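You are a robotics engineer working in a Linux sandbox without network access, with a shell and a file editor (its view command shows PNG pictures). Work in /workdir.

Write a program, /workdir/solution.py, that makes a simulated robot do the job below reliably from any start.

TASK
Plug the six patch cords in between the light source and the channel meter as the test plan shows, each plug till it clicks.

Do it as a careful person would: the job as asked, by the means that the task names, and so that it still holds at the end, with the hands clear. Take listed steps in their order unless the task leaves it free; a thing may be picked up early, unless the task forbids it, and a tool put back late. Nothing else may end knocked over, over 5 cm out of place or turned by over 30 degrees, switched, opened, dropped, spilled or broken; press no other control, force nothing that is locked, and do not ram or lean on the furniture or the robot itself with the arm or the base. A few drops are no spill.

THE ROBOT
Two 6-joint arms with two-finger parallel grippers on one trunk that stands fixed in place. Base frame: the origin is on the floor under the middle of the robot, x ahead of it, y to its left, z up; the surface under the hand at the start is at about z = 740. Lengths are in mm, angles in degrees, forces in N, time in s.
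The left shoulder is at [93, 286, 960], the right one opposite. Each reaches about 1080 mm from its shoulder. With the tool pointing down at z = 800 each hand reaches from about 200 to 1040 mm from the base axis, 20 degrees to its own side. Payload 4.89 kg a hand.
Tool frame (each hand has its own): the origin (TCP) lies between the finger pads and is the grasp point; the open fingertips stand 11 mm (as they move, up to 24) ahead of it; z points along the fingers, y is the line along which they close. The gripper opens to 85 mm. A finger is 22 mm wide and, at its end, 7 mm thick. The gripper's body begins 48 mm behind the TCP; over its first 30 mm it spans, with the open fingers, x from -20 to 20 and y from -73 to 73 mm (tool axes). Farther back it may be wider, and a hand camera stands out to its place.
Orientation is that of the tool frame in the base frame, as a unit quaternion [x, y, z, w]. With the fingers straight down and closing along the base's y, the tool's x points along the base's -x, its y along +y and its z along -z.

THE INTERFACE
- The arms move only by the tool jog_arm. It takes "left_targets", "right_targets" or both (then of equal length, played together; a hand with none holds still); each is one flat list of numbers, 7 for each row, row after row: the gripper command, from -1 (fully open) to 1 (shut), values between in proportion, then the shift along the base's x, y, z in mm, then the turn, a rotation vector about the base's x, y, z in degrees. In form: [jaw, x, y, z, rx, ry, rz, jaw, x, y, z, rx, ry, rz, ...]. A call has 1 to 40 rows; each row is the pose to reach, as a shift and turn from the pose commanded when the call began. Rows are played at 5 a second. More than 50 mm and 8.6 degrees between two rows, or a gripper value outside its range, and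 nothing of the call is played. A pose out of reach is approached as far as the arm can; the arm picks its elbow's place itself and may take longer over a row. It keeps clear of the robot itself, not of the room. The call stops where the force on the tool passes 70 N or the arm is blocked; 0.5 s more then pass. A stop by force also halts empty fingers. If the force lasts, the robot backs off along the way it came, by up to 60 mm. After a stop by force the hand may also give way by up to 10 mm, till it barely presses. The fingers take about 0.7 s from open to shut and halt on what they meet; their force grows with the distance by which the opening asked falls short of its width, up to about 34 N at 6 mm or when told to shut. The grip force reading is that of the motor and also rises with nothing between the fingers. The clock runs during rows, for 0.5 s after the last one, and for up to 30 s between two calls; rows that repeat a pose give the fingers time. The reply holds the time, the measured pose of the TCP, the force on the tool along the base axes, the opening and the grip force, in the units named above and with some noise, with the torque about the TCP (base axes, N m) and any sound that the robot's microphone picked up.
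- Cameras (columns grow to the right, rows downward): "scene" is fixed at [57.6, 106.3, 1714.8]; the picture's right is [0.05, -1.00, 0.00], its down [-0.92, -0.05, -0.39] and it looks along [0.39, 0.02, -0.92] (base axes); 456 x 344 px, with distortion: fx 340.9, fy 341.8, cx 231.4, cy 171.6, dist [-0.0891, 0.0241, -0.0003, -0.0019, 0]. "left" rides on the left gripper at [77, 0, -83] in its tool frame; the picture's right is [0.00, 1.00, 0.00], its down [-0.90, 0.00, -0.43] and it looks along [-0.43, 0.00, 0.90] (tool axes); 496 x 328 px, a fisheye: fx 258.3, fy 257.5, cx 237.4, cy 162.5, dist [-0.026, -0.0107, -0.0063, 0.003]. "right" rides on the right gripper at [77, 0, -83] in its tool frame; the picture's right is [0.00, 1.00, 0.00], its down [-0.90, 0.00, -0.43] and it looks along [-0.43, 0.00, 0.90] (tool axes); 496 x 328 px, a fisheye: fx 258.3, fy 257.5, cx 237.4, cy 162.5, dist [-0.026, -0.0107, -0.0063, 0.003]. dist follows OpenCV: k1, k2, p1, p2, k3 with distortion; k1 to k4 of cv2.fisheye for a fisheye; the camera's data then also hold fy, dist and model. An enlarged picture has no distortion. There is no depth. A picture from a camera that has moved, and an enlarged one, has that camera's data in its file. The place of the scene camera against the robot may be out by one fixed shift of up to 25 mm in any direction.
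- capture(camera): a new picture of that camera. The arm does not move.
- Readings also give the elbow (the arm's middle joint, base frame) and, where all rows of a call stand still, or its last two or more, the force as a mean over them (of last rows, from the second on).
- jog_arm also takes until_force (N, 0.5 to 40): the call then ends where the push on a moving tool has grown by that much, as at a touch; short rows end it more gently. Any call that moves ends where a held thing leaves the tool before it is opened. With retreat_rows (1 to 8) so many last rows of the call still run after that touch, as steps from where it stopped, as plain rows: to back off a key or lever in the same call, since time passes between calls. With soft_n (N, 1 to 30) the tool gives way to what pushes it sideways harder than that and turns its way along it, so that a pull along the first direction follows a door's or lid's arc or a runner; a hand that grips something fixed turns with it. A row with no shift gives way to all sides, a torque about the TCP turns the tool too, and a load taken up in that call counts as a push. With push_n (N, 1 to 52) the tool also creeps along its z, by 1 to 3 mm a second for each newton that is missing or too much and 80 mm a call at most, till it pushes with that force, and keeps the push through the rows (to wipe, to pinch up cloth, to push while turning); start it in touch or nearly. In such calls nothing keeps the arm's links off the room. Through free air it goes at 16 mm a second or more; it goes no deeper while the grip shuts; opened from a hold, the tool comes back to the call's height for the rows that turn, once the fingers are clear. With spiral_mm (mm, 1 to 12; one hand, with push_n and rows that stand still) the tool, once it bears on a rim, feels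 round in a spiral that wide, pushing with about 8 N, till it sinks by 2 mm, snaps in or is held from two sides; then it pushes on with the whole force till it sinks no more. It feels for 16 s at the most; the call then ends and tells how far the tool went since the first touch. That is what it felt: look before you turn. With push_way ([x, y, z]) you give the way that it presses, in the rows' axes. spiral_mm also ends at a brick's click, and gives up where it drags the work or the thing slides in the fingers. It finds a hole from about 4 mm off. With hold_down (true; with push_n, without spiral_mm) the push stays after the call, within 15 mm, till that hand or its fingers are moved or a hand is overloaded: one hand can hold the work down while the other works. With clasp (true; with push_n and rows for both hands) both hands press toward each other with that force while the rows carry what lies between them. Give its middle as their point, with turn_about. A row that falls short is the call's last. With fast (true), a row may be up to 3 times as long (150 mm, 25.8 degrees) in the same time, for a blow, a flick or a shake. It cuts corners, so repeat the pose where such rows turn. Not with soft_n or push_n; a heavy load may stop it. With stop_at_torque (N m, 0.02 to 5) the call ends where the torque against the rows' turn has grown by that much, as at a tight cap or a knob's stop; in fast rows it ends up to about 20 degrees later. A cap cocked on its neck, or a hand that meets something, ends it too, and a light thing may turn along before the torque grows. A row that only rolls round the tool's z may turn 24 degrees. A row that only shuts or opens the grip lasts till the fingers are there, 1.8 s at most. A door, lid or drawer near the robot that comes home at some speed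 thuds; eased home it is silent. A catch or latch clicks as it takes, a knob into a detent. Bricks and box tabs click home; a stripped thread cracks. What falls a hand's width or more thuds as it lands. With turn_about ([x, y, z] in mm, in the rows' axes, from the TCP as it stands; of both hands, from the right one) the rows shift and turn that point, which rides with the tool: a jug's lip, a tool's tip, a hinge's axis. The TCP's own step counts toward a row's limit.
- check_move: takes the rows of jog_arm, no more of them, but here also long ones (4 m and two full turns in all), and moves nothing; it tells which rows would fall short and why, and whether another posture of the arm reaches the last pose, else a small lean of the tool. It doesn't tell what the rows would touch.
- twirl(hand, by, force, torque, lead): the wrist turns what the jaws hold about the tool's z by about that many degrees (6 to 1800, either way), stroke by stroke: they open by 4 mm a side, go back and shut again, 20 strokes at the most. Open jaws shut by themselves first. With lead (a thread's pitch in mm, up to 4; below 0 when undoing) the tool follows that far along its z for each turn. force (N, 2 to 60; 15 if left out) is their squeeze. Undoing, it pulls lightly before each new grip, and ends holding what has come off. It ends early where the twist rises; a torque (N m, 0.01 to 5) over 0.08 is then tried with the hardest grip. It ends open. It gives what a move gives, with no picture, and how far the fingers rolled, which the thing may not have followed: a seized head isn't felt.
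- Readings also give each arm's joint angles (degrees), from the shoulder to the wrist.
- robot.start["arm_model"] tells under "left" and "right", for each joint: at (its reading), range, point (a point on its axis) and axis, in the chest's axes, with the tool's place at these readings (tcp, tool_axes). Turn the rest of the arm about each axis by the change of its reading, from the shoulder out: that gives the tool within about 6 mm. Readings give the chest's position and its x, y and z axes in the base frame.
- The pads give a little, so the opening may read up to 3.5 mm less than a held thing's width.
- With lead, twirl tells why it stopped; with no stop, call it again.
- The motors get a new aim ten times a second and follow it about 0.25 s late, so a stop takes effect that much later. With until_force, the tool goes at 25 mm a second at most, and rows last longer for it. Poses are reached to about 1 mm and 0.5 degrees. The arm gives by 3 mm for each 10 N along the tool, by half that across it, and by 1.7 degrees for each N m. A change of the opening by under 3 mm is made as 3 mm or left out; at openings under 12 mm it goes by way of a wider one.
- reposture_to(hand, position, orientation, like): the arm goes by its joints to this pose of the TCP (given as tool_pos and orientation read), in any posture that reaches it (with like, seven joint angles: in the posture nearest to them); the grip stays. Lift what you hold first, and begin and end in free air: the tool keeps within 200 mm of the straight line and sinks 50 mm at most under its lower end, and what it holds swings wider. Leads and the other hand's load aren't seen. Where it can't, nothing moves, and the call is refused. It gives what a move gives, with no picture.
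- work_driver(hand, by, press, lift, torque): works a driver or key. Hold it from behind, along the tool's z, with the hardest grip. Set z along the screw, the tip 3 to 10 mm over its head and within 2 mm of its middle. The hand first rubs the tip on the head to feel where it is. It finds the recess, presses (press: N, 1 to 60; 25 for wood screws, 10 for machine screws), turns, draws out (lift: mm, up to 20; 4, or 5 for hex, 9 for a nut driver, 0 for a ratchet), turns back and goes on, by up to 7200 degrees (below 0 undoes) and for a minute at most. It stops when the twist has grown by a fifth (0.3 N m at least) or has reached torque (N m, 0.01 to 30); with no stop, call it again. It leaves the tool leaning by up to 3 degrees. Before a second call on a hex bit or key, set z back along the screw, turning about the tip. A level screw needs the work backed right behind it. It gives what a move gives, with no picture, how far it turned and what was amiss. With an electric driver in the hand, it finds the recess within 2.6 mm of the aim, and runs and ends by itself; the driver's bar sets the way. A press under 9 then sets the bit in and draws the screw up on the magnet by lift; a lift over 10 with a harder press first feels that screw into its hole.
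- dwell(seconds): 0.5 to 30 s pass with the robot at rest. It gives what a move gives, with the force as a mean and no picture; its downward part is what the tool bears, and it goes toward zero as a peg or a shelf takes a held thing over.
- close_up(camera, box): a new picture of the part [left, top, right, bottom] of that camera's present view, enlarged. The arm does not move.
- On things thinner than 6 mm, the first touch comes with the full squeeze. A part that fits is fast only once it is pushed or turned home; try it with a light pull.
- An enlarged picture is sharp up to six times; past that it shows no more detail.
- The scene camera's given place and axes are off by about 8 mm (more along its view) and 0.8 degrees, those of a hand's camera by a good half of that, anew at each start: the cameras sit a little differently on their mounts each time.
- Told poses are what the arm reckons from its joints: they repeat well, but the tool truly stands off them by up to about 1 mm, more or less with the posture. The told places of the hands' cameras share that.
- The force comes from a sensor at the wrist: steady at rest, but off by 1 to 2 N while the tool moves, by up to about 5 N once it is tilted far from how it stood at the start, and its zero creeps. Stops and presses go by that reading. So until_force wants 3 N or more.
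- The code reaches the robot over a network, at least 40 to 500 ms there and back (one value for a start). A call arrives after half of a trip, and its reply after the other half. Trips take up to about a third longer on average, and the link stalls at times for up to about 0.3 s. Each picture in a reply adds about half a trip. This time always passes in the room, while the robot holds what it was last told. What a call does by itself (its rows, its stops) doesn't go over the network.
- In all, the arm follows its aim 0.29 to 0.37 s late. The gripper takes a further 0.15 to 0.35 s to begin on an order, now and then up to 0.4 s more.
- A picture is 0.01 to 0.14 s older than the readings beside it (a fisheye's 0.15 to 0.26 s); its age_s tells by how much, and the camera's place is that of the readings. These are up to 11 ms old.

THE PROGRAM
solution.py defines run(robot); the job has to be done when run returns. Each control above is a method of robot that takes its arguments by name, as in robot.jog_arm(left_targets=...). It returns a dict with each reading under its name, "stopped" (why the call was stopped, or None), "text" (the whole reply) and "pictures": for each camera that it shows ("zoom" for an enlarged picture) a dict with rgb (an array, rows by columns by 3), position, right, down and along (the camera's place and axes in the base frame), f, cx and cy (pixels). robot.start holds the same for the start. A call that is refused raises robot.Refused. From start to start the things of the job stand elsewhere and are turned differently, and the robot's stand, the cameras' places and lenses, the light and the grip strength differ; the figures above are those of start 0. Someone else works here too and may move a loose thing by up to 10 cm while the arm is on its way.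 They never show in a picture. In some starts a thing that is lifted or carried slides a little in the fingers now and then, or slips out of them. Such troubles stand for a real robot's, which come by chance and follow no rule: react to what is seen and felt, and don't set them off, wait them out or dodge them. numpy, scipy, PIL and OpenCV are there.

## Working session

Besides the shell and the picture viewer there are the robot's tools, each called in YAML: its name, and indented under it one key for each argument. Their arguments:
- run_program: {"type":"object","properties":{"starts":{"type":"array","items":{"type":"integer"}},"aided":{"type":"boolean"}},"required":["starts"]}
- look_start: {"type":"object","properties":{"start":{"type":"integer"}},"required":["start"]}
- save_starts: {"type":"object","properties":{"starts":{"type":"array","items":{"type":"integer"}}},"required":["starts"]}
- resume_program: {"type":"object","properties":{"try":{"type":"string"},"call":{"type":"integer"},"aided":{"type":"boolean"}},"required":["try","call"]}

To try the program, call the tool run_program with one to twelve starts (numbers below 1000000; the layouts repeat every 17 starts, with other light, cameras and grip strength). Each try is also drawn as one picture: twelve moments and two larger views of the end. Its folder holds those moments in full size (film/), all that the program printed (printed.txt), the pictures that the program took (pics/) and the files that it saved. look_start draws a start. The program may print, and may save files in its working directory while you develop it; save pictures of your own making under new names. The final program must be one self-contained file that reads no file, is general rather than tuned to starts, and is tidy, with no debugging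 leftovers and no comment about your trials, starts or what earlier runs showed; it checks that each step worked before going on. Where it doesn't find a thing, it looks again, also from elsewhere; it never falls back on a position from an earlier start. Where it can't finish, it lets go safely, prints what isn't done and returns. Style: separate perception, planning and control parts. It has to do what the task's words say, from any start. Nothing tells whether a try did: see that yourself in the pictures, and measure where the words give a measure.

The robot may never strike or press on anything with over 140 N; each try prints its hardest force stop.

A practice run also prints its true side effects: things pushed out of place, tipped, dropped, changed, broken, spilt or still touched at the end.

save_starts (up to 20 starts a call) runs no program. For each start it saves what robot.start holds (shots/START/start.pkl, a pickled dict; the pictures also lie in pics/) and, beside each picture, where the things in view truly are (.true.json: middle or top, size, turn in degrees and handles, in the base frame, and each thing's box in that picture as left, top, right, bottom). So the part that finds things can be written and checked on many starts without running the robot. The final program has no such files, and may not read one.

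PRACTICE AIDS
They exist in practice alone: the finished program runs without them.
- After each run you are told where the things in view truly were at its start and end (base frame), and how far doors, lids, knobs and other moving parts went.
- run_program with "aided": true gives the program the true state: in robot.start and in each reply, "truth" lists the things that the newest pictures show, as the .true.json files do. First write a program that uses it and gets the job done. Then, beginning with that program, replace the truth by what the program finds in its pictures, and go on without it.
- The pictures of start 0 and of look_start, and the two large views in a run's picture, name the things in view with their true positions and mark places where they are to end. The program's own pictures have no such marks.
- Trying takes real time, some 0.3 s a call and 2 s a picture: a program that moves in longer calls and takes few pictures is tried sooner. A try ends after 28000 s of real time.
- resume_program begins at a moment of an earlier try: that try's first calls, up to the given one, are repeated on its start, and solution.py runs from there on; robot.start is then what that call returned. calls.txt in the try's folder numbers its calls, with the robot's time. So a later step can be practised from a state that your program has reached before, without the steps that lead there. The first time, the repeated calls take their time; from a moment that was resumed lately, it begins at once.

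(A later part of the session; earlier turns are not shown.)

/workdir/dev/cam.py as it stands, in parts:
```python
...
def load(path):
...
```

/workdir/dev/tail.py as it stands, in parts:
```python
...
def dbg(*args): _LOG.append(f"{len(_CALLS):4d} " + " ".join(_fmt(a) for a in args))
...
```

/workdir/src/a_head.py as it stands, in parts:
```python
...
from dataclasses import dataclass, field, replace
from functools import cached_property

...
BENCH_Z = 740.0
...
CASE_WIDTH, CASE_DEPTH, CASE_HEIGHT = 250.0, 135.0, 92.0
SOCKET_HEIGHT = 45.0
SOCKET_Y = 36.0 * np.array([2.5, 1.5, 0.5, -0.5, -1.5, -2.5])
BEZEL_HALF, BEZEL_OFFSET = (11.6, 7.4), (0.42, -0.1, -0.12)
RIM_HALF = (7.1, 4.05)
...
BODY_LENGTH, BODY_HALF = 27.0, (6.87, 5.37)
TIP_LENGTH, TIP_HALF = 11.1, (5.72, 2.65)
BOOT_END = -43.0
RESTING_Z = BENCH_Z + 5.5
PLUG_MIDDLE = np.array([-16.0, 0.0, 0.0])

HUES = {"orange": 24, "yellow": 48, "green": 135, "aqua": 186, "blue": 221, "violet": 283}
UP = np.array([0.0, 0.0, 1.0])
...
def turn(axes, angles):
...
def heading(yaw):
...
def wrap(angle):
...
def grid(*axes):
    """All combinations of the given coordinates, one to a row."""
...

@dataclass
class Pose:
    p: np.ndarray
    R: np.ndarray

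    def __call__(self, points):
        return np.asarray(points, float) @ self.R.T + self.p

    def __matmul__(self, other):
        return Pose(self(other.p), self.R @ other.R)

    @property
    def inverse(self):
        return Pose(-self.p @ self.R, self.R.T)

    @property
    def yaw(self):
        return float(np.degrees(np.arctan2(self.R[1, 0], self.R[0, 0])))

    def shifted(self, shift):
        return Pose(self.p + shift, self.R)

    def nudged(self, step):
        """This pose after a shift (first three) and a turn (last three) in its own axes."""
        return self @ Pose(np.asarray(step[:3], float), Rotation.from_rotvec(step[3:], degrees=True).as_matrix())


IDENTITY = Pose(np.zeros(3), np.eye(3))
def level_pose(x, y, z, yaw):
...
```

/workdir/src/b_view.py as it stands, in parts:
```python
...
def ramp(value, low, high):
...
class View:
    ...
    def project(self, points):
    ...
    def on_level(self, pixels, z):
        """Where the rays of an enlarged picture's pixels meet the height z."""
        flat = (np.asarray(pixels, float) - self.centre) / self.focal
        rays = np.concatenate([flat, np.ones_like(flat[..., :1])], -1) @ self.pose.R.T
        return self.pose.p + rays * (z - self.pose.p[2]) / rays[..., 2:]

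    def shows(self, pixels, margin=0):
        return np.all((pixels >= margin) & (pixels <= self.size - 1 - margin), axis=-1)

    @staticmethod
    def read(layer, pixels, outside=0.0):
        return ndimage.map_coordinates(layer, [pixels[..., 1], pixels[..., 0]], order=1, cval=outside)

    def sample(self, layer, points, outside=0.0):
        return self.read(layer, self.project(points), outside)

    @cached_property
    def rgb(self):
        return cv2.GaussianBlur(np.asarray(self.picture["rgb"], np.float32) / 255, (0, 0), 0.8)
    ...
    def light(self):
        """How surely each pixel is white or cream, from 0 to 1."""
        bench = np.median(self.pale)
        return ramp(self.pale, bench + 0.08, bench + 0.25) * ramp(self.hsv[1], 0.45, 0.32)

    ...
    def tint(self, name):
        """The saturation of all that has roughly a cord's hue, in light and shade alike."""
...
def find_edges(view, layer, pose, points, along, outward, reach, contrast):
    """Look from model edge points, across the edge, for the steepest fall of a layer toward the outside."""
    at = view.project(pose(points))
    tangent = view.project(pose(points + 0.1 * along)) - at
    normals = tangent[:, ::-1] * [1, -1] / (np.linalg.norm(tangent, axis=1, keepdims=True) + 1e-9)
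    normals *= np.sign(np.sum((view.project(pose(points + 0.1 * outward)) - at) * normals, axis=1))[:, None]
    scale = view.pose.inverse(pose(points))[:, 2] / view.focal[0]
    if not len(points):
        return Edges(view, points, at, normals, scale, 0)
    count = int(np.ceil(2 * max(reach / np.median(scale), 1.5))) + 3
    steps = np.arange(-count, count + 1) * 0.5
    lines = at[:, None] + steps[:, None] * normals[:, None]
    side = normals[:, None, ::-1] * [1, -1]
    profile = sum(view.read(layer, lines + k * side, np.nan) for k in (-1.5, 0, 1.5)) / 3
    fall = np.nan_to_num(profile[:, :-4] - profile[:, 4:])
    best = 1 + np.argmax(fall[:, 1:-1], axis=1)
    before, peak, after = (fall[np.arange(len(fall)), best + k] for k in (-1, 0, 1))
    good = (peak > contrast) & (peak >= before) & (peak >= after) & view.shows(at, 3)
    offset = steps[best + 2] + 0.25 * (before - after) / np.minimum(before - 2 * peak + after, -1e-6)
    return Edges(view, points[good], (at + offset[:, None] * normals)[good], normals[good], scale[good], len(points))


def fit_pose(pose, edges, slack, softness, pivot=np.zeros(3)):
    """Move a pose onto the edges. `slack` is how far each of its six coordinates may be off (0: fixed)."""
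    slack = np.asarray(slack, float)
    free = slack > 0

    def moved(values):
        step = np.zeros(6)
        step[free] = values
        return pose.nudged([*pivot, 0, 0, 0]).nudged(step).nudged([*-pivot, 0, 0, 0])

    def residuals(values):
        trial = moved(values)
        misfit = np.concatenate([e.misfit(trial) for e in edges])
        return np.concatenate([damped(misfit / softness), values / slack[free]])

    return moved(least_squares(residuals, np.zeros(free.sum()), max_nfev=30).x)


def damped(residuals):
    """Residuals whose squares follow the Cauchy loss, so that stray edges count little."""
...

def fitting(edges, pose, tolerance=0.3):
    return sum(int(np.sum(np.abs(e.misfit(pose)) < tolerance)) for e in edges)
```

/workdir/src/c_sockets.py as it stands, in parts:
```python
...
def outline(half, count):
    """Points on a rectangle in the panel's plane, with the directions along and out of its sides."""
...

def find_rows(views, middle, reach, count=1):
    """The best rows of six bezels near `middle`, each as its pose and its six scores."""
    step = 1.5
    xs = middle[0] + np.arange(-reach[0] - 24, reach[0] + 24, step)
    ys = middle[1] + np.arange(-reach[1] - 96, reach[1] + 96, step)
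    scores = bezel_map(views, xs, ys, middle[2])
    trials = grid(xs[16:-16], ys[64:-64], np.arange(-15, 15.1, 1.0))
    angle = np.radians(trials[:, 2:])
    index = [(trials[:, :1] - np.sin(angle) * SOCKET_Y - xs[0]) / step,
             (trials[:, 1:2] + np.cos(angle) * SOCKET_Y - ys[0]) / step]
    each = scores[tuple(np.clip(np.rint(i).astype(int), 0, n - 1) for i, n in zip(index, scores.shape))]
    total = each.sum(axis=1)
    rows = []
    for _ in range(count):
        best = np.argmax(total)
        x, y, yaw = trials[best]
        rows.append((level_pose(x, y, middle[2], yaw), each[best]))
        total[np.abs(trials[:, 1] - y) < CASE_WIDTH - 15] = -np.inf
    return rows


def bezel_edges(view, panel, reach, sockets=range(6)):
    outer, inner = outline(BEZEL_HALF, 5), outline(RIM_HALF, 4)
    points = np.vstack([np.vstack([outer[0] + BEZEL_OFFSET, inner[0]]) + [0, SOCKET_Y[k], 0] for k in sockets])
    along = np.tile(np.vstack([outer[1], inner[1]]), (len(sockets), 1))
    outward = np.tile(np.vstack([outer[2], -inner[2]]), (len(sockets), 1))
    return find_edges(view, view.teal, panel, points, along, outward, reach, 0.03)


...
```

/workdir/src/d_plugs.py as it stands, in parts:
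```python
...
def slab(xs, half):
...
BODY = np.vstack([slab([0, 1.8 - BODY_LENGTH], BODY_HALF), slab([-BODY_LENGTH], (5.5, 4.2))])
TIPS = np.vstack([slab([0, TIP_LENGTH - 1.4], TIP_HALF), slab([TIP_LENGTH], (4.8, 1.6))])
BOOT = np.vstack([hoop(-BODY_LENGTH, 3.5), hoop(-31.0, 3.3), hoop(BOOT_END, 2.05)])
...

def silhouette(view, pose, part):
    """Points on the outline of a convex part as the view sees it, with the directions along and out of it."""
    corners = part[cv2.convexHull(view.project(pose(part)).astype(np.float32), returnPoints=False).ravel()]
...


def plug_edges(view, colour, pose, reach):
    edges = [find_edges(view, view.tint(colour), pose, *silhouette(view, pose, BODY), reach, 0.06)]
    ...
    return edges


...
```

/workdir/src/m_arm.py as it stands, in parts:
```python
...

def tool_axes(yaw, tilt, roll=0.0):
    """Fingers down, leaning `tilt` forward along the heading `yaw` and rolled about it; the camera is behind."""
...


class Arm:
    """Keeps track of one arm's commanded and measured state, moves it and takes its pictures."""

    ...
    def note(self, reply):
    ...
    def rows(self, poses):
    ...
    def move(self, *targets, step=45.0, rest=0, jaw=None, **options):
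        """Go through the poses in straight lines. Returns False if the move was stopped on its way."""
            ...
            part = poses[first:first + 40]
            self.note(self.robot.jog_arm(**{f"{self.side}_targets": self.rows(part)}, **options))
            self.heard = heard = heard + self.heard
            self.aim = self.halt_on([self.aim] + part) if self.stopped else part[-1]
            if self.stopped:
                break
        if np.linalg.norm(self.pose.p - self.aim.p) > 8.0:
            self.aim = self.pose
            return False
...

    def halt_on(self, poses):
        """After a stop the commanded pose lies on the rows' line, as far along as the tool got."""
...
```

View /workdir/v/a.png

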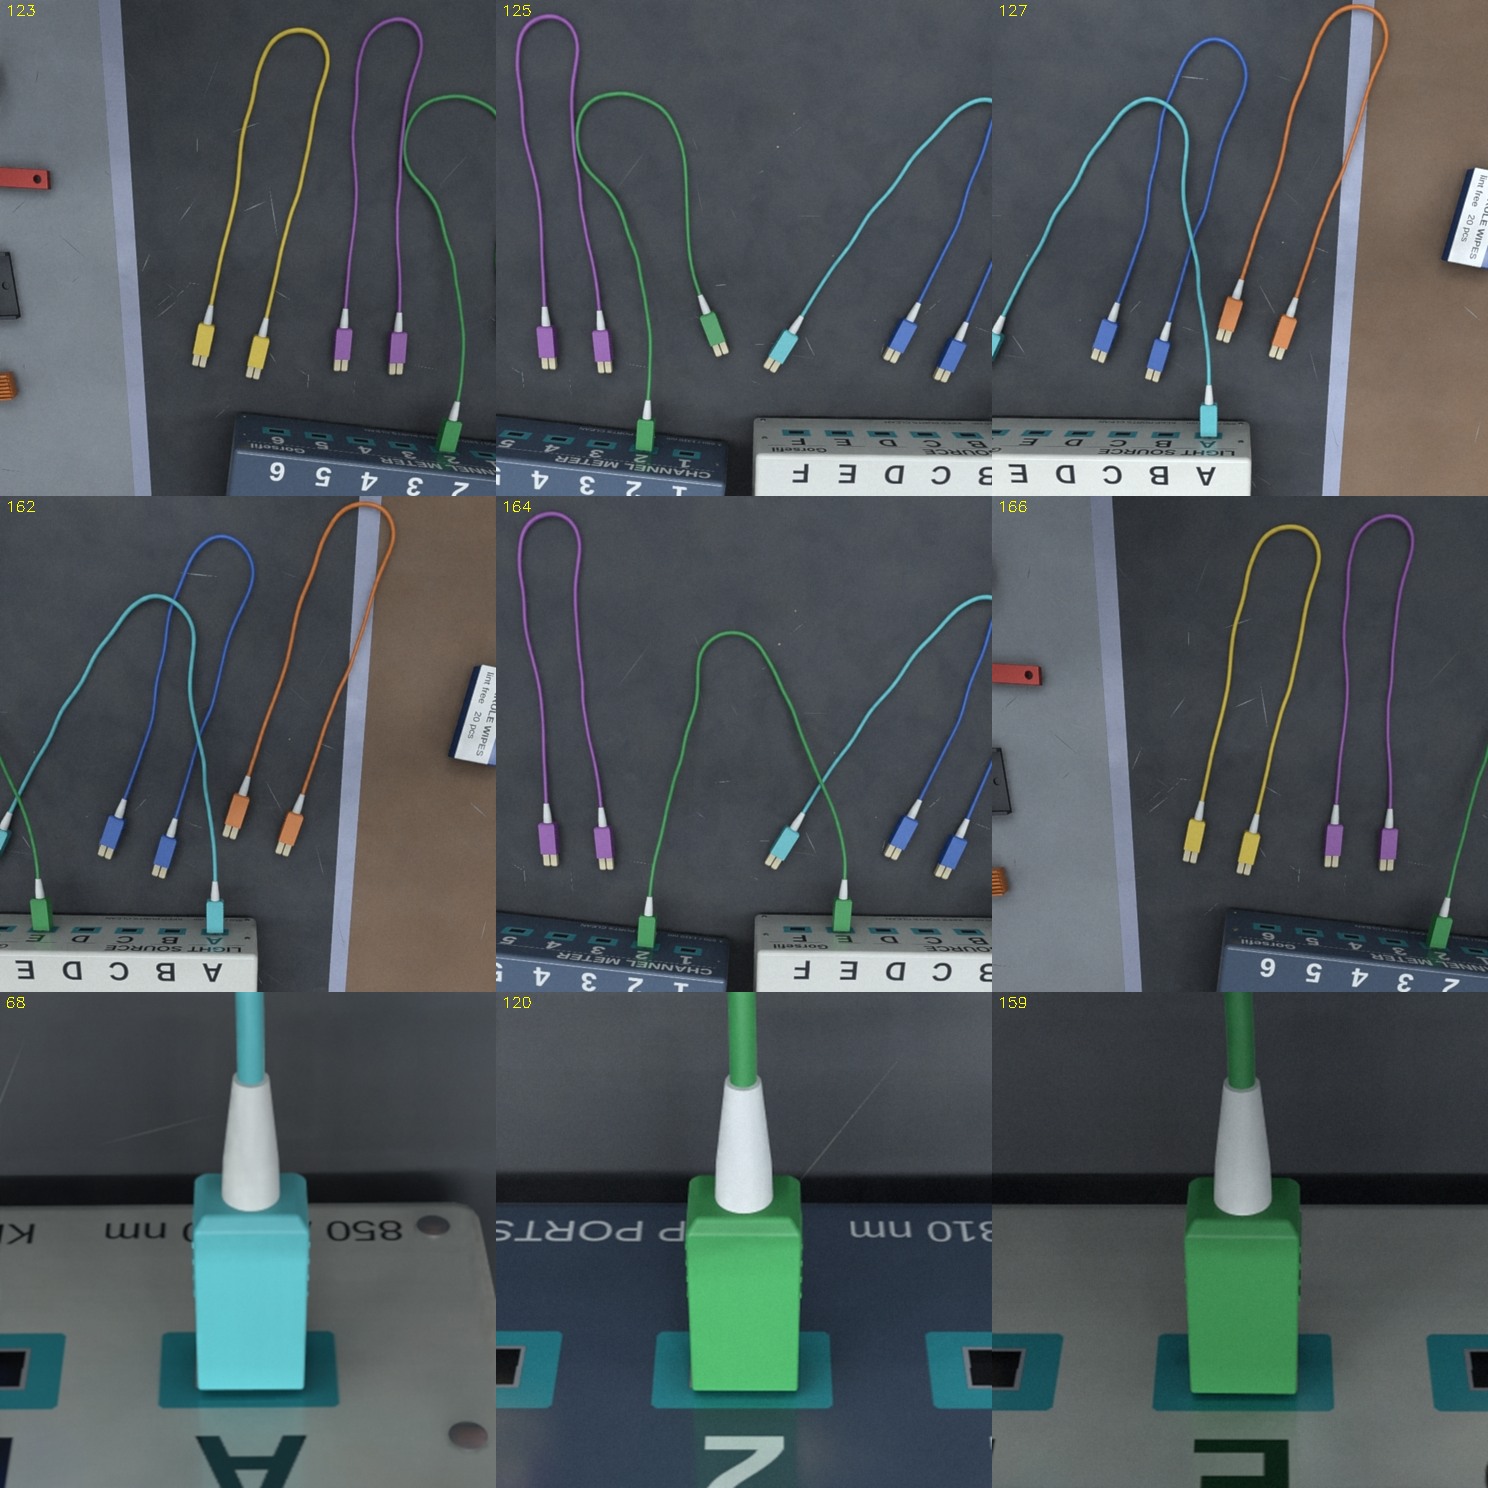

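```bash
cd /workdir && python3 - <<'EOF'
s=open('src/a_head.py').read()
s=s.replace("from functools import cached_property","from functools import cache, cached_property")
s=s.replace('''RESTING_Z = BENCH_Z + 5.5
''','''RESTING_Z, ON_EDGE_Z = BENCH_Z + 5.5, BENCH_Z + 7.0
CORD_LENGTH = 445.0
''')
s=s.replace('''SOCKET_HEIGHT = 45.0
''','''SOCKET_HEIGHT = 45.0
SOCKET_Z = BENCH_Z + SOCKET_HEIGHT
''')
s=s.replace('''    def nudged(self, step):
        """This pose after a shift (first three) and a turn (last three) in its own axes."""
        return self @ Pose(np.asarray(step[:3], float), Rotation.from_rotvec(step[3:], degrees=True).as_matrix())
''','''    def at_height(self, z):
        return Pose(np.append(self.p[:2], z), self.R)

    def nudged(self, shift=(0, 0, 0), twist=(0, 0, 0), pivot=(0, 0, 0)):
        """This pose after a shift and a turn about a pivot, all in its own axes."""
        axes = Rotation.from_rotvec(twist, degrees=True).as_matrix()
        return self @ Pose(np.asarray(shift, float) + pivot - axes @ pivot, axes)
''')
s=s.replace('''    @property
    def yaw(self):
        return float(np.degrees(np.arctan2(self.R[1, 0], self.R[0, 0])))
''','''    @property
    def yaw(self):
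        return float(np.degrees(np.arctan2(self.R[1, 0], self.R[0, 0])))

    @property
    def pitch(self):
        """How far the x axis points up."""
        return float(np.degrees(np.arcsin(self.R[2, 0])))
''')
s=s.replace('''@dataclass
class Pose:''','''def span(low, high, step):
    return np.linspace(low, high, int(np.ceil((high - low) / step)) + 1)


def placed(points, places, z):
    """Flat points (x, y) laid out at each of the places (x, y, yaw), at the height z."""
    cos, sin = np.cos(np.radians(places[:, 2:])), np.sin(np.radians(places[:, 2:]))
    x = places[:, :1] + cos * points[:, 0] - sin * points[:, 1]
    y = places[:, 1:2] + sin * points[:, 0] + cos * points[:, 1]
    return np.stack([x, y, np.full_like(x, z)], -1)


@dataclass(eq=False)
class Pose:''')
open('src/a_head.py','w').write(s)

s=open('src/b_view.py').read()
s=s.replace("return pose.nudged([*pivot, 0, 0, 0]).nudged(step).nudged([*-pivot, 0, 0, 0])","return pose.nudged(step[:3], step[3:], pivot)")
s=s.replace("pivot=np.zeros(3)","pivot=(0, 0, 0)")
s=s.replace("bench = np.median(self.pale)","bench = np.percentile(self.pale, 35)")
s=s.replace('''    @staticmethod
    def read(''','''    def clear_of(self, solids, margin=0):
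        """A layer that is 0 where the convex solids (given by their corners) are seen, and 1 elsewhere."""
        mask = np.ones(self.size[::-1], np.uint8)
        for solid in solids:
            if np.all(self.pose.inverse(solid)[:, 2] > 20):
                cv2.fillConvexPoly(mask, cv2.convexHull(np.rint(self.project(solid)).astype(np.int32)), 0)
        return cv2.erode(mask, np.ones((2 * margin + 1, 2 * margin + 1), np.uint8)).astype(np.float32)

    def mm_per_pixel(self, point):
        return self.pose.inverse(point)[..., 2] / self.focal[0]

    @staticmethod
    def read(''')
s=s.replace("scale = view.pose.inverse(pose(points))[:, 2] / view.focal[0]","scale = view.mm_per_pixel(pose(points))")
s=s.replace('''def fitting(edges, pose, tolerance=0.3):
    return sum(int(np.sum(np.abs(e.misfit(pose)) < tolerance)) for e in edges)
''','''def agreement(edges, pose):
    """The share of the edge points sought that were found where the pose has them."""
    found = sum(np.sum(np.abs(e.misfit(pose)) < np.maximum(0.3, 0.8 * e.mm_per_pixel)) for e in edges)
    return float(found / max(sum(e.sought for e in edges), 1))
''')
open('src/b_view.py','w').write(s)

s=open('src/c_sockets.py').read()
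s=s.replace("def find_rows(views, middle, reach, count=1):","def find_rows(views, middle, reach, yaws, count=1):")
s=s.replace('''    xs = middle[0] + np.arange(-reach[0] - 24, reach[0] + 24, step)''','''    xs = middle[0] + np.arange(-reach[0] - 60, reach[0] + 60, step)''')
s=s.replace("trials = grid(xs[16:-16], ys[64:-64], np.arange(-15, 15.1, 1.0))","trials = grid(xs[40:-40], ys[64:-64], yaws)")
a=s.index("def bezel_edges")
s=s[:a]+'''def bezel_edges(view, panel, reach, hiding=()):
    """The bezels' edges in a view, but for those behind the solids in `hiding`."""
    outer, inner = outline(BEZEL_HALF, 5), outline(RIM_HALF, 4)
    points = np.vstack([np.vstack([outer[0] + BEZEL_OFFSET, inner[0]]) + [0, y, 0] for y in SOCKET_Y])
    along = np.tile(np.vstack([outer[1], inner[1]]), (len(SOCKET_Y), 1))
    outward = np.tile(np.vstack([outer[2], -inner[2]]), (len(SOCKET_Y), 1))
    seen = view.sample(view.clear_of(hiding, 3), panel(points)) > 0.99
    return find_edges(view, view.teal, panel, points[seen], along[seen], outward[seen], reach, 0.03)


def refine_panel(views, panel, slack, hiding=(), reaches=(2.0, 1.0, 0.6)):
    """Fit a panel's pose to the bezels' edges; returns it with the share of them that agrees."""
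    for reach in reaches:
        edges = [bezel_edges(view, panel, reach, hiding) for view in views]
        panel = fit_pose(panel, edges, slack, reach / 4)
    return panel, agreement(edges, panel)


def calibrate(views, panel):
    """The camera's mount and the panel's pose, from views of one panel out of several directions."""
    edges = []
    for view in views:
        seen, scores = find_rows([view], panel.p, (22, 16), panel.yaw + span(-5, 5, 1))[0]
        seen, share = refine_panel([view], seen, [10, 10, 10, 2, 0, 5])
        if np.sum(scores > 0.3) >= 4 and share > 0.4:
            edges.append(bezel_edges(view, seen, 0.6))
    if len(edges) < 4:
        return None

    def unpack(values):
        return IDENTITY.nudged(values[:3], values[3:6]), panel.nudged([*values[6:8], 0], [0, 0, values[8]])

    def misfit(values):
        mount, pose = unpack(values)
        return np.concatenate([e.misfit(pose, mount) for e in edges])

    values = np.zeros(9)
    for softness in (3.0, 0.3):
        values = least_squares(lambda v: np.concatenate([damped(misfit(v) / softness), v[:3] / 3, v[3:6] / 0.3]),
                               values).x
    return unpack(values) if np.median(np.abs(misfit(values))) < 0.35 else None


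'''
open('src/c_sockets.py','w').write(s)

s=open('src/d_plugs.py').read()
a=s.index("@dataclass\nclass Plug"); b=s.index("def silhouette")
s=s[:a]+'''@dataclass(eq=False)
class Plug:
    colour: str
    pose: Pose
    score: float
    clutter: float = 0.0

    @property
    def middle(self):
        return self.pose(PLUG_MIDDLE)

    @property
    def on_edge(self):
        return abs(self.pose.R[2, 1]) > 0.7


'''+s[b:]
a=s.index("def plug_edges")
s=s[:a]+'''def plug_edges(view, colour, pose, reach, held):
    """The plug's outline in a view. A held plug is mirrored in the pads, so its sides are left out."""
    points, along, outward = silhouette(view, pose, BODY)
    sure = np.abs(along[:, 1]) > (0.9 if held else -1.0)
    edges = [find_edges(view, view.tint(colour), pose, points[sure], along[sure], outward[sure], reach, 0.06)]
    off_body = view.clear_of([pose(BODY)], 3)
    for part in (TIPS, BOOT):
        points, along, outward = silhouette(view, pose, part)
        sure = view.sample(off_body, pose(points)) > 0.99
        edges.append(find_edges(view, view.pale, pose, points[sure], along[sure], outward[sure], reach, 0.05))
    return edges


def refine_plug(views, colour, pose, slack, held=False, reaches=(2.5, 1.2, 0.6)):
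    """Fit a plug's pose to its outline; returns it with the share of the outline that agrees."""
    for reach in reaches:
        edges = [e for view in views for e in plug_edges(view, colour, pose, reach, held)]
        pose = fit_pose(pose, edges, slack, reach / 4, PLUG_MIDDLE)
    return pose, agreement(edges, pose)


def best_fit(views, colour, guesses, slack, held=False):
    return max((refine_plug(views, colour, guess, slack, held) for guess in guesses), key=lambda fit: fit[1])


def plug_scores(view, colour, places):
    """How much a plug of that colour seems to lie at each (x, y, yaw) of its middle."""
    def mean(layer, xs, ys):
        return view.sample(layer, placed(grid(xs, ys) - PLUG_MIDDLE[:2], places, RESTING_Z)).mean(axis=1)

    own, light = view.colour(colour), view.light
    body = mean(own, [-24, -17, -10, -3], [-4, 0, 4]) - mean(own, [-23, -13, -3], [-12, 12]) - mean(own, [5], [-4, 4])
    tips = mean(light, [5, 8], [-4, -2, 2, 4]) - mean(light, [15], [-3, 3])
    boot = mean(light, [-32, -36, -40], [0]) - mean(light, [-33, -39], [-5.5, 5.5])
    return 0.5 * body + 0.25 * tips + 0.25 * boot


def find_plugs(view, colour, shown):
    """The plugs of one colour that lie on the bench, in the part of the view that `shown` marks."""
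    scale = view.mm_per_pixel(view.on_level(view.size / 2, BENCH_Z))
    density = cv2.GaussianBlur((view.colour(colour) * shown).astype(np.float32), (0, 0), 3.5 / scale)
    peaks = np.argwhere((density > 0.55) & (density == ndimage.maximum_filter(density, int(16 / scale))))
    plugs = []
    for row, column in sorted(peaks, key=lambda peak: -density[tuple(peak)])[:10]:
        best = np.append(view.on_level([column, row], RESTING_Z)[:2], 0.0)
        for shifts, turns in ((span(-12.5, 12.5, 2.5), np.arange(-180, 180, 10)), (span(-2.4, 2.4, 0.8), span(-8, 8, 2))):
            places = best + grid(shifts, shifts, turns)
            scores = plug_scores(view, colour, places)
            best = places[scores >= scores.max() - 0.01]
            best = best[np.argmin(np.linalg.norm(best - best.mean(axis=0), axis=1))]
        pose = level_pose(*best[:2], RESTING_Z, best[2]).nudged(-PLUG_MIDDLE)
        plugs.append(Plug(colour, pose, float(scores.max())))
    return distinct(plugs)


def distinct(plugs):
    """The plugs, best first, without second sightings."""
    kept = []
    for plug in sorted(plugs, key=lambda plug: -plug.score):
        if all(plug.colour != k.colour or np.linalg.norm(plug.middle - k.middle) > 11.0 for k in kept):
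            kept.append(plug)
    return kept


def measure_lying(view, plug):
    """The plug's exact pose from a close view, be it flat or on its edge; its score is the agreement."""
    flat = refine_plug([view], plug.colour, plug.pose, [5, 5, 0, 0, 0, 10])
    rolled = plug.pose.nudged(twist=[90, 0, 0]).at_height(ON_EDGE_Z)
    on_edge = refine_plug([view], plug.colour, rolled, [5, 0, 5, 0, 10, 0])
    return Plug(plug.colour, *max(flat, on_edge, key=lambda fit: fit[1]))


def measure_gap(view, colour, seat):
    """How far a plug stands out of its seat, or None where no plug of that colour is in it."""
    guesses = [seat.nudged([-gap, 0, 0]) for gap in (0.0, 3.5, 7.0, 10.0)]
    pose, share = best_fit([view], colour, guesses, [3, 1, 0, 0, 0, 1])
    top = view.sample(view.tint(colour), pose(grid(span(-23, -3, 4), [-4, 0, 4], [BODY_HALF[1]])))
    dbg("gap", colour, (seat.inverse @ pose).p, share, np.mean(top > 0.15))  #DBG
    return -(seat.inverse @ pose).p[0] if share > 0.35 and np.mean(top > 0.15) > 0.5 else None


def clutter_layer(view, plug, shown, margin):
    """Where cords and other plugs are seen, leaving out the plug itself and the root of its cord."""
    own = [plug.pose(BODY), plug.pose(slab([BOOT_END - 30, BOOT_END], (6, 3)))]
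    outside = view.clear_of(own, int(np.ceil(margin / view.mm_per_pixel(plug.middle))))
    layer = np.max([view.colour(name) * (outside if name == plug.colour else 1) for name in HUES], axis=0)
    return cv2.morphologyEx((layer * shown).astype(np.float32), cv2.MORPH_OPEN,
                            np.ones((max(2, int(1.3 / view.mm_per_pixel(plug.middle))),) * 2, np.uint8))


def cord_over(view, colour, pose):
    """The share of a plug's top that a cord of another colour hides."""
    top = pose(grid(span(-25, 0, 1), span(-6, 6, 1), [BODY_HALF[1]]))
    others = [name for name in HUES if abs(wrap(HUES[name] - HUES[colour])) > 40]
    return float(np.mean(np.max([view.sample(view.colour(name), top) for name in others], axis=0) > 0.5))


class Chart:
    """The cords' colours over a part of the bench, as seen from above in one or more views."""
    STEP = 1.5

    def __init__(self, views, shown, low, high):
        self.low = np.asarray(low, float)
        axes = [np.arange(a, b, self.STEP) for a, b in zip(low, high)]
        self.cells = grid(*axes, [BENCH_Z + 2.0]).reshape(len(axes[0]), len(axes[1]), 3)
        aside = [np.where(view.shows(view.project(self.cells), 2),
                          np.linalg.norm(self.cells - view.pose.p, axis=-1), np.inf) for view in views]
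        nearest = np.argmin(aside, axis=0)
        self.layers = {name: np.choose(nearest, [view.sample(view.colour(name) * mask, self.cells)
                                                 for view, mask in zip(views, shown)]) for name in HUES}

    def read(self, layer, points):
        index = (np.asarray(points)[..., :2] - self.low) / self.STEP
        return ndimage.map_coordinates(layer, np.moveaxis(index, -1, 0), order=1)

    def trace(self, colour, start):
        """Places (x, y, yaw away from `start`) on a cord where it runs straight, and how far along each lies."""
        cord = self.layers[colour] > 0.4
        bridged = cv2.dilate(cord.astype(np.uint8), cv2.getStructuringElement(cv2.MORPH_ELLIPSE, (7, 7))) > 0
        along = np.where(np.linalg.norm(self.cells[..., :2] - start[:2], axis=-1) < 5.0, 0.0, np.inf)
        reached = along == 0
        for count in range(1, int(CORD_LENGTH / self.STEP)):
            front = ndimage.binary_dilation(reached, np.ones((3, 3)) if count % 2 else None) & bridged & ~reached
            if not front.any():
                break
            along[front] = count * self.STEP
            reached |= front
        points, along = self.cells[cord & reached][:, :2], along[cord & reached]
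        places, distances = [], []
        for distance in np.arange(12.0, along.max(initial=0.0), 6.0):
            near = np.abs(along - distance) < 9.0
            if near.sum() >= 10:
                middle = points[near].mean(axis=0)
                _, spread, axes = np.linalg.svd(points[near] - middle, full_matrices=False)
                way = axes[0] * np.sign(((points[near] - middle) @ axes[0]) @ along[near])
                if spread[1] / np.sqrt(near.sum()) < 1.6:
                    places.append([*middle, np.degrees(np.arctan2(way[1], way[0]))])
                    distances.append(distance)
        return np.reshape(places, (-1, 3)), np.array(distances)


'''
open('src/d_plugs.py','w').write(s)
EOF
cat > src/h_plan.py <<'EOF'
# ----------------------------------------------------------------------------------------------
# Planning
# ----------------------------------------------------------------------------------------------
FINGER_REACH, FINGER_HALF_WIDTH = 23.8, 11.0
WORK_OPENING = 22.0
TILTS = (15.0, 9.0)
GRIP_CLEARANCE, COMB_CLEARANCE, SKIM_CLEARANCE, HOVER_CLEARANCE = 0.9, 4.5, 12.4, 60.0
CASE = grid([0, CASE_DEPTH], [-CASE_WIDTH / 2, CASE_WIDTH / 2], [-SOCKET_HEIGHT, CASE_HEIGHT - SOCKET_HEIGHT])
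PLUG_HULL = slab([BOOT_END, TIP_LENGTH], BODY_HALF)


def tool_axes(yaw, tilt):
    """Fingers down and leaning `tilt` forward along the heading `yaw`; the camera is behind them."""
    return turn("ZY", [yaw, -tilt]) @ np.diag([-1.0, 1.0, -1.0])


def grip_at(point, yaw, tilt, clearance=GRIP_CLEARANCE):
    """The tool pose that has `point` between the fingers' ends, these `clearance` above the bench."""
    lean = np.radians(tilt)
    z = BENCH_Z + clearance + FINGER_REACH * np.cos(lean) + FINGER_HALF_WIDTH * abs(np.sin(lean))
    return Pose(point - heading(yaw) * (z - point[2]) * np.tan(lean), tool_axes(yaw, tilt)).at_height(z)


def grip_on(plug, tilt):
    """The grip that an insertion needs: on the body, with the camera on the cord's side."""
    lifted = max(plug.middle[2] - RESTING_Z, 0.0)
    return grip_at(plug.middle, plug.pose.yaw, tilt + np.clip(plug.pose.pitch, -8, 8), GRIP_CLEARANCE + lifted)


@cache
def hand_points(opening):
    """Points that fill the fingers, their links, the gripper's body and the camera, in tool axes."""
    half = opening / 2
    layers = [(FINGER_REACH, 10, FINGER_HALF_WIDTH, half + 7, 4), (10, -15, 12, half + 17, 6),
              (-15, -35, 20, half + 32, 10), (-35, -78, 20, 68, 12), (-78, -160, 45, 60, 15)]
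    parts = [grid(span(-x, x, step), span(-y, y, step), span(back, front, step)) for front, back, x, y, step in layers]
    return np.vstack(parts + [grid(span(50, 100, 15), span(-45, 45, 15), span(-110, -65, 15))])


@dataclass
class Scene:
    """What is known of the bench. A socket is a pair: the panel's index and the place in its row."""
    panels: list = field(default_factory=list)
    plan: dict = field(default_factory=dict)
    plugged: set = field(default_factory=set)
    loose: list = field(default_factory=list)
    chart: Chart = None

    @property
    def middle(self):
        return np.mean([panel.p for panel in self.panels], axis=0)

    def seat(self, socket):
        return self.panels[socket[0]].nudged([0, SOCKET_Y[socket[1]], 0])

    def sockets(self, colour):
        """The cord's two sockets, the left one first."""
        return sorted((s for s in self.plan if self.plan[s] == colour), key=lambda s: -self.seat(s).p[1])

    def waiting(self, colour):
        return [socket for socket in self.sockets(colour) if socket not in self.plugged]

    def cases(self):
        return [panel(CASE) for panel in self.panels]

    def seated(self):
        return [self.seat(socket)(part) for socket in self.plugged for part in (BODY, BOOT)]

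    def collides(self, tool, opening, but=None, loose=True):
        """Whether the hand, come down from above to this pose, meets an instrument or a plug."""
        points = tool(hand_points(opening))
        things = [(panel, CASE, 3.0) for panel in self.panels]
        things += [(self.seat(socket), PLUG_HULL, 2.0) for socket in self.plugged]
        things += [(plug.pose, PLUG_HULL, 0.5) for plug in self.loose
                   if loose and (but is None or np.linalg.norm(plug.middle - but.middle) > 8.0)]
        for pose, corners, margin in things:
            local = level_pose(*pose.p, pose.yaw).inverse(points)
            if np.any(np.all(local < corners.max(axis=0) + margin, axis=1)
                      & np.all(local[:, :2] > corners.min(axis=0)[:2] - margin, axis=1)):
                return True
        return False

    def room(self, points):
        """How far points lie in front of the nearer of the two panels."""
        return np.min([-panel.inverse(points)[..., 0] for panel in self.panels], axis=0)


def cord_line(one, other):
    """Roughly how a cord comes to lie between two plug poses: a V whose legs leave them straight."""
    roots = [pose([BOOT_END - 35, 0, 0])[:2] for pose in (one, other)]
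    chord = roots[1] - roots[0]
    width = np.linalg.norm(chord) + 1e-6
    back = np.array([-abs(chord[1]), chord[0] * np.sign(chord[1])]) / width
    apex = (roots[0] + roots[1]) / 2 + back * np.sqrt(max((CORD_LENGTH - 90) ** 2 - width ** 2, 0)) / 2
    corners = [one.p[:2], roots[0], apex, roots[1], other.p[:2]]
    return np.vstack([np.linspace(a, b, 30) for a, b in zip(corners, corners[1:])])


def pair_up(scene):
    """The socket for each loose plug, such that the ends of a cord do not cross."""
    tasks = []
    for colour in HUES:
        sockets = scene.waiting(colour)
        plugs = sorted((plug for plug in scene.loose if plug.colour == colour), key=lambda plug: -plug.middle[1])
        if len(plugs) == len(sockets):
            tasks += zip(plugs, sockets)
        elif plugs:
            tasks.append((plugs[0], min(sockets, key=lambda s: np.linalg.norm(scene.seat(s).p - plugs[0].middle))))
    return tasks


def choose_task(scene, hindrance):
    """The plug and socket to do next: the first of the order that lays the fewest cords over waiting plugs."""
    tasks = pair_up(scene)
    if not tasks:
        return None
    middles = np.array([plug.middle[:2] for plug, _ in tasks])
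    partners = [next((j for j, (other, _) in enumerate(tasks) if j != i and other.colour == plug.colour), None)
                for i, (plug, _) in enumerate(tasks)]

    def covering(line):
        return ramp(np.linalg.norm(line[:, None] - middles, axis=-1).min(axis=0), 36.0, 16.0)

    joined, alone, strain = [], [], []
    for (plug, socket), partner in zip(tasks, partners):
        joined.append(covering(cord_line(*(scene.seat(s) for s in scene.sockets(plug.colour)))))
        rest = tasks[partner][0] if partner is not None else plug
        alone.append(covering(cord_line(scene.seat(socket), rest.pose)[:60]))
        strain.append(1.5 * ramp(np.linalg.norm(scene.seat(socket).p - rest.middle), 260.0, 400.0))

    def step_cost(i, left):
        others = [j for j in left if j != i]
        return alone[i][others].sum() + strain[i] if partners[i] in left else joined[i][others].sum()

    @cache
    def least_cost(left):
        return min((step_cost(i, left) + least_cost(left - {i}) for i in left), default=0.0)

    everything = frozenset(range(len(tasks)))
    costs = [step_cost(i, everything) + least_cost(everything - {i}) + hindrance(*tasks[i]) for i in range(len(tasks))]
    dbg("costs", " ".join(f"{p.colour[:2]}{s[0]}{s[1]}:{c:.2f}" for (p, s), c in zip(tasks, costs)))  #DBG
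    return tasks[int(np.argmin(costs))]


def finger_zone(opening, step):
    """The patch of bench, about a plug's middle, onto which the fingers come down."""
    return grid(span(-15, 14, step), span(-opening / 2 - 8.5, opening / 2 + 8.5, step))


def plan_approach(scene, view, clutter, plug, grip):
    """Waypoints (tool pose, opening) down to a grip. Cords that cross the way are pushed aside on the last part."""
    def free(offsets, opening):
        places = np.column_stack([level_pose(*plug.middle, plug.pose.yaw)(offsets)[:, :2],
                                  np.full(len(offsets), plug.pose.yaw)])
        zone = placed(finger_zone(opening, 1.5), places, RESTING_Z + 6.0)
        return view.sample(clutter, zone, outside=1.0).max(axis=1) < 0.5

    def stop(offset, clearance):
        return grip.shifted(turn("z", plug.pose.yaw) @ offset + UP * (clearance - GRIP_CLEARANCE))

    here = np.zeros(3)
    direct = [(stop(here, HOVER_CLEARANCE), WORK_OPENING), (grip, WORK_OPENING)]
    if free(here[None], WORK_OPENING)[0]:
        return direct
    routes = []
    behind = grid(span(-45, -6, 3), [0], [0])
    for offset in behind[free(behind, WORK_OPENING)][-2:-1]:
        stops = [(offset, HOVER_CLEARANCE), (offset, COMB_CLEARANCE), ([18, 0, 0], COMB_CLEARANCE), (here, COMB_CLEARANCE)]
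        routes.append((-0.5 * offset[0], [(stop(*s), WORK_OPENING) for s in stops]))
    around = grid(span(-42, 42, 3), span(-42, 42, 3), [0])
    for offset in around[free(around, 2.0)]:
        stops = [(offset, HOVER_CLEARANCE), (offset, SKIM_CLEARANCE), (here, SKIM_CLEARANCE)]
        routes.append((np.hypot(1.5 * offset[0], offset[1]),
                       [(stop(*s), 0.0) for s in stops] + [(stop(here, SKIM_CLEARANCE), WORK_OPENING)]))
    for _, route in sorted(routes, key=lambda route: route[0])[:60]:
        if not any(scene.collides(tool, opening, plug) for tool, opening in route):
            return route + direct[1:]
    return direct


def landing_costs(scene, places, but):
    """How ill each (x, y, yaw) suits as a new place for a plug's middle: cords, instruments and edges count."""
    taken = np.max(list(scene.chart.layers.values()), axis=0)
    if but is not None:
        taken = taken * (np.linalg.norm(scene.chart.cells[..., :2] - but.middle[:2], axis=-1) > 18.0)
    crowd = scene.chart.read(taken, placed(grid(span(-30, 30, 3), span(-27, 27, 3)), places, BENCH_Z)).mean(axis=1)
    middles = placed(np.zeros((1, 2)), places, BENCH_Z)[:, 0]
    room = scene.room(middles)
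    return (12 * crowd + 4 * ramp(room, 85, 40) + 3 * ramp(room, 150, 260) + 3 * ramp(middles[:, 0], 420, 330)
            + 4 * ramp(np.abs(middles[:, 1] - scene.middle[1]), 300, 360) + 2 * ramp(np.abs(wrap(places[:, 2])), 30, 130))


def plan_landing(scene, plug):
    """A free place nearby, square to the robot, to lay a plug down on."""
    places = grid(span(-160, 160, 10), span(-160, 160, 10), [0]) + [*plug.middle[:2], 0]
    costs = landing_costs(scene, places, plug) + np.linalg.norm(places[:, :2] - plug.middle[:2], axis=1) / 150
    for socket in set(scene.sockets(plug.colour)) & scene.plugged:
        costs += 5 * ramp(np.linalg.norm(places[:, :2] - scene.seat(socket).p[:2], axis=1), 300, 380)
    return level_pose(*places[np.argmin(costs), :2], RESTING_Z, 0.0).nudged(-PLUG_MIDDLE)


def plan_drags(scene, colour, plug):
    """Ways to draw a plug into the open by its cord, best first: the grip on the cord and the shift."""
    anchors = [scene.seat(s) for s in scene.sockets(colour) if s in scene.plugged]
    if plug is not None:
        places, lengths = scene.chart.trace(colour, plug.pose([BOOT_END - 3, 0, 0]))
        places, lengths = places[lengths < 170], lengths[lengths < 170]
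    else:
        ends = anchors + [other.pose for other in scene.loose if other.colour == colour]
        cells = scene.chart.cells[scene.chart.layers[colour] > 0.8]
        if not ends and not len(cells):
            return []
        start = ends[0]([BOOT_END - 3, 0, 0]) if ends else cells[np.argmin(cells[:, 0])]
        places, lengths = scene.chart.trace(colour, start)
        places, lengths = places[lengths > 120] + [0, 0, 180], CORD_LENGTH - lengths[lengths > 120]
    others = np.max([layer for name, layer in scene.chart.layers.items() if name != colour], axis=0)
    crossed = scene.chart.read(others, placed(grid(span(-14, 14, 1.5), span(-12, 12, 1.5)), places, BENCH_Z))
    pulls = grid(np.arange(-180, 180, 15), [40, 60, 80, 100, 125, 150])
    shifts = np.array([heading(yaw) * length for yaw, length in pulls])
    drags = []
    for place, length, crossing in zip(places, lengths, crossed.max(axis=1, initial=0.0)):
        point = np.append(place[:2], BENCH_Z + 1.5)
        yaw = (place[2] + 90) % 180 - 90
        grips = [grip_at(point, yaw, tilt, -1.0) for tilt in (0.0, 10.0)]
        grip = next((grip for grip in grips if not scene.collides(grip, 14.0)), None)
        if grip is None:
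            continue
        # The plug follows the fingers on a leash, and turns toward them as it goes.
        middle = plug.middle if plug is not None else point - heading(place[2]) * length
        leash = middle - (point + shifts)
        distance = np.linalg.norm(leash[:, :2], axis=1)
        ends = point + shifts + leash * np.minimum((length + 27) / distance, 1.0)[:, None]
        costs = landing_costs(scene, np.column_stack([ends[:, :2], np.degrees(np.arctan2(leash[:, 1], leash[:, 0]))]), plug)
        costs += 3 * ramp(distance - length - 27, 35, 0) + 3 * ramp(np.abs(wrap(pulls[:, 0] - place[2])), 50, 120)
        costs += 9 * (scene.room(point + shifts) < 75) + 9 * (scene.room(point + shifts) > 290)
        for anchor in anchors:
            costs += 9 * (np.linalg.norm(point + shifts - anchor([BOOT_END, 0, 0]), axis=1) > CORD_LENGTH - length - 50)
        best = np.argmin(costs + pulls[:, 1] / 200)
        drags.append((costs[best] + pulls[best, 1] / 200 + 4 * crossing + length / 80, grip, shifts[best]))
    return [(grip, shift) for _, grip, shift in sorted(drags, key=lambda drag: drag[0])]


EOF
python3 - <<'EOF'
s=open('/workdir/src/m_arm.py').read()
a=s.index("def tool_axes"); b=s.index("class Arm")
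s=s[:a]+s[b:]
s=s.replace('''    def halt_on(self''','''    def feel(self, *targets, limit=7.0, step=8.0, rest=0):
        """Like `move`, but slowly, and it ends at a touch or where a cord comes taut."""
        return self.move(*targets, step=step, rest=rest, until_force=limit)

    def grip(self, opening):
        self.move(jaw=opening, rest=2)

    def halt_on(self''')
s=s.replace('''            self.note(self.robot.jog_arm(**{f"{self.side}_targets": self.rows(part)}, **options))
            self.heard = heard = heard + self.heard
            self.aim = self.halt_on([self.aim] + part) if self.stopped else part[-1]
            if self.stopped:
                break
''','''            self.note(self.robot.jog_arm(**{f"{self.side}_targets": self.rows(part)}, **options))
            self.heard = heard = heard + self.heard
            if self.stopped:
                self.aim = self.halt_on([self.aim] + part) if "row's line" in self.stopped else self.pose
                break
            self.aim = self.pose if "push_n" in options else part[-1]
''')
s=s.replace('''        if np.linalg.norm(self.pose.p - self.aim.p) > 8.0:
''','''        astray = Rotation.from_matrix(self.pose.R @ self.aim.R.T).magnitude()
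        if np.linalg.norm(self.pose.p - self.aim.p) > 12.0 or np.degrees(astray) > 4.0:
''')
open('/workdir/src/m_arm.py','w').write(s)
EOF
grep -n "stopped" dev/calls.py >/dev/null; python3 - <<'EOF'
import pickle,collections,re
c=collections.Counter()
for s in (0,18,22):
    st,calls=pickle.load(open(f'/workdir/runs/010_start{s}/rec.pkl','rb'))
    for n,kw,r,dt in calls:
        if r.get('stopped'): c[re.sub(r'[\d.]+|left|right','',r['stopped'])]+=1
        if r.get('heard'): c['H:'+str(r['heard'])]+=1
        for k in r:
            if not k.startswith(('left_','right_')) and k not in('text','stopped','heard','truth','pictures','time','chest position','chest axes'): c['K:'+k]+=1
for k,v in c.items(): print(v,k[:260])
EOF
```

```text
501 K:right joints allow a turn about the tool's z of
455 K:left joints allow a turn about the tool's z of
2 K:1.83 times; it has an f, cx and cy of its own
2 K:2.23 times; it has an f, cx and cy of its own
1 K:1.88 times; it has an f, cx and cy of its own
5 K:1.72 times; it has an f, cx and cy of its own
8 K:1.93 times; it has an f, cx and cy of its own
8 K:1.90 times; it has an f, cx and cy of its own
3 K:1.91 times; it has an f, cx and cy of its own
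1 K:1.50 times; it has an f, cx and cy of its own
5 K:1.49 times; it has an f, cx and cy of its own
11 K:2.17 times; it has an f, cx and cy of its own
57 K:2.19 times; it has an f, cx and cy of its own
20 K:right hand out of reach, approached as far as the arm can
13 K:2.18 times; it has an f, cx and cy of its own
5 K:3.99 times; it has an f, cx and cy of its own
4 K:4.58 times; it has an f, cx and cy of its own
1 K:4.69 times; it has an f, cx and cy of its own
1 K:3.49 times; it has an f, cx and cy of its own
3 K:4.10 times; it has an f, cx and cy of its own
18 stopped in row  ( hand): the force on the tool changed by as much as was asked; the commanded pose now lies on the row's line, as far along as the tool got
3 K:stopped in row 6 (left hand)
6 stopped in row  ( hand): it sank and bears again, or is held from two sides; the commanded pose is now the measured one
5 K:the left tool went since the first touch
4 K:stopped in row 7 (left hand)
9 K:5.89 times; it has an f, cx and cy of its own
1 K:3.61 times; it has an f, cx and cy of its own
1 K:3.62 times; it has an f, cx and cy of its own
1 K:4.27 times; it has an f, cx and cy of its own
2 K:3.98 times; it has an f, cx and cy of its own
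5 K:4.50 times; it has an f, cx and cy of its own
5 K:4.57 times; it has an f, cx and cy of its own
7 stopped in row  ( hand): the held thing  the tool; the commanded pose is now the measured one
2 K:stopped in row 5 (right hand)
1 K:3.81 times; it has an f, cx and cy of its own
5 K:3.95 times; it has an f, cx and cy of its own
5 K:5.91 times; it has an f, cx and cy of its own
18 K:2.20 times; it has an f, cx and cy of its own
5 K:3.97 times; it has an f, cx and cy of its own
5 K:3.35 times; it has an f, cx and cy of its own
3 K:3.92 times; it has an f, cx and cy of its own
11 H:snap
11 K:4.01 times; it has an f, cx and cy of its own
4 K:4.62 times; it has an f, cx and cy of its own
1 K:stopped in row 4 (left hand)
1 K:4.80 times; it has an f, cx and cy of its own
9 K:2.21 times; it has an f, cx and cy of its own
2 K:4.68 times; it has an f, cx and cy of its own
2 K:3.50 times; it has an f, cx and cy of its own
6 K:stopped in row 4 (right hand)
5 K:4.00 times; it has an f, cx and cy of its own
11 K:4.44 times; it has an f, cx and cy of its own
3 K:3.36 times; it has an f, cx and cy of its own
5 K:3.34 times; it has an f, cx and cy of its own
1 K:3.96 times; it has an f, cx and cy of its own
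8 K:5.90 times; it has an f, cx and cy of its own
1 K:2.16 times; it has an f, cx and cy of its own
1 K:4.52 times; it has an f, cx and cy of its own
1 H:pop, pop
1 K:3.29 times; it has an f, cx and cy of its own
3 K:3.87 times; it has an f, cx and cy of its own
1 H:pop
1 K:2.03 times; it has an f, cx and cy of its own
1 K:4.04 times; it has an f, cx and cy of its own
2 K:4.67 times; it has an f, cx and cy of its own
2 K:3.51 times; it has an f, cx and cy of its own
1 K:4.05 times; it has an f, cx and cy of its own
2 K:4.72 times; it has an f, cx and cy of its own
1 K:3.48 times; it has an f, cx and cy of its own
39 stopped in row  ( hand): the force on the tool passed its limit at  N (the readings are from after the stop); the commanded pose is now the measured one
302 K:stops so far
2 K:4.09 times; it has an f, cx and cy of its own
2 K:stopped in row 9 (left hand)
1 K:stopped in row 5 (left hand)
1 K:stopped in row 18 (left hand)
2 K:stopped in row 22 (left hand)
6 K:stopped in row 21 (left hand)
2 K:stopped in row 20 (left hand)
1 K:stopped in row 3 (left hand)
1 K:5.43 times; it has an f, cx and cy of its own
1 K:2.24 times; it has an f, cx and cy of its own
2 K:1.87 times; it has an f, cx and cy of its own
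1 K:1.89 times; it has an f, cx and cy of its own
3 K:1.92 times; it has an f, cx and cy of its own
5 K:4.35 times; it has an f, cx and cy of its own
8 K:4.40 times; it has an f, cx and cy of its own
4 K:3.86 times; it has an f, cx and cy of its own
4 K:left hand out of reach, approached as far as the arm can
1 K:3.80 times; it has an f, cx and cy of its own
3 K:4.39 times; it has an f, cx and cy of its own
7 K:3.89 times; it has an f, cx and cy of its own
2 K:3.32 times; it has an f, cx and cy of its own
6 K:stopped in row 7 (right hand)
6 K:the right tool went since the first touch
1 K:5.88 times; it has an f, cx and cy of its own
1 K:4.49 times; it has an f, cx and cy of its own
1 K:4.71 times; it has an f, cx and cy of its own
7 K:stopped in row 3 (right hand)
1 K:5.25 times; it has an f, cx and cy of its own
1 K:4.46 times; it has an f, cx and cy of its own
2 K:3.91 times; it has an f, cx and cy of its own
2 K:stopped in row 9 (right hand)
1 K:4.70 times; it has an f, cx and cy of its own
1 K:2.69 times; it has an f, cx and cy of its own
1 K:4.02 times; it has an f, cx and cy of its own
1 K:5.79 times; it has an f, cx and cy of its own
3 K:4.03 times; it has an f, cx and cy of its own
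1 K:3.38 times; it has an f, cx and cy of its own
1 K:stopped in row 8 (left hand)
1 K:1.86 times; it has an f, cx and cy of its own
2 K:1.94 times; it has an f, cx and cy of its own
1 K:1.73 times; it has an f, cx and cy of its own
1 K:2.14 times; it has an f, cx and cy of its own
2 K:4.63 times; it has an f, cx and cy of its own
2 K:4.78 times; it has an f, cx and cy of its own
3 K:4.13 times; it has an f, cx and cy of its own
1 K:4.12 times; it has an f, cx and cy of its own
2 K:4.38 times; it has an f, cx and cy of its own
2 K:4.48 times; it has an f, cx and cy of its own
1 K:3.40 times; it has an f, cx and cy of its own
1 K:3.83 times; it has an f, cx and cy of its own
1 K:2.11 times; it has an f, cx and cy of its own
4 K:3.88 times; it has an f, cx and cy of its own
1 K:5.84 times; it has an f, cx and cy of its own
1 K:3.47 times; it has an f, cx and cy of its own
3 K:3.94 times; it has an f, cx and cy of its own
4 K:stopped in row 2 (right hand)
1 K:5.07 times; it has an f, cx and cy of its own
1 K:5.56 times; it has an f, cx and cy of its own
2 K:2.13 times; it has an f, cx and cy of its own
1 K:4.43 times; it has an f, cx and cy of its own
1 K:5.00 times; it has an f, cx and cy of its own
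1 K:4.33 times; it has an f, cx and cy of its own
1 K:5.52 times; it has an f, cx and cy of its own
1 K:3.42 times; it has an f, cx and cy of its own
2 K:stopped in row 6 (right hand)
3 K:stopped in row 16 (right hand)
11 K:stopped in row 17 (right hand)
1 K:stopped in row 18 (right hand)
1 K:stopped in row 1 (right hand)
1 K:5.85 times; it has an f, cx and cy of its own
2 K:2.12 times; it has an f, cx and cy of its own
1 K:3.39 times; it has an f, cx and cy of its own
1 K:stopped in row 8 (right hand)
2 K:3.85 times; it has an f, cx and cy of its own
2 K:5.86 times; it has an f, cx and cy of its own
```

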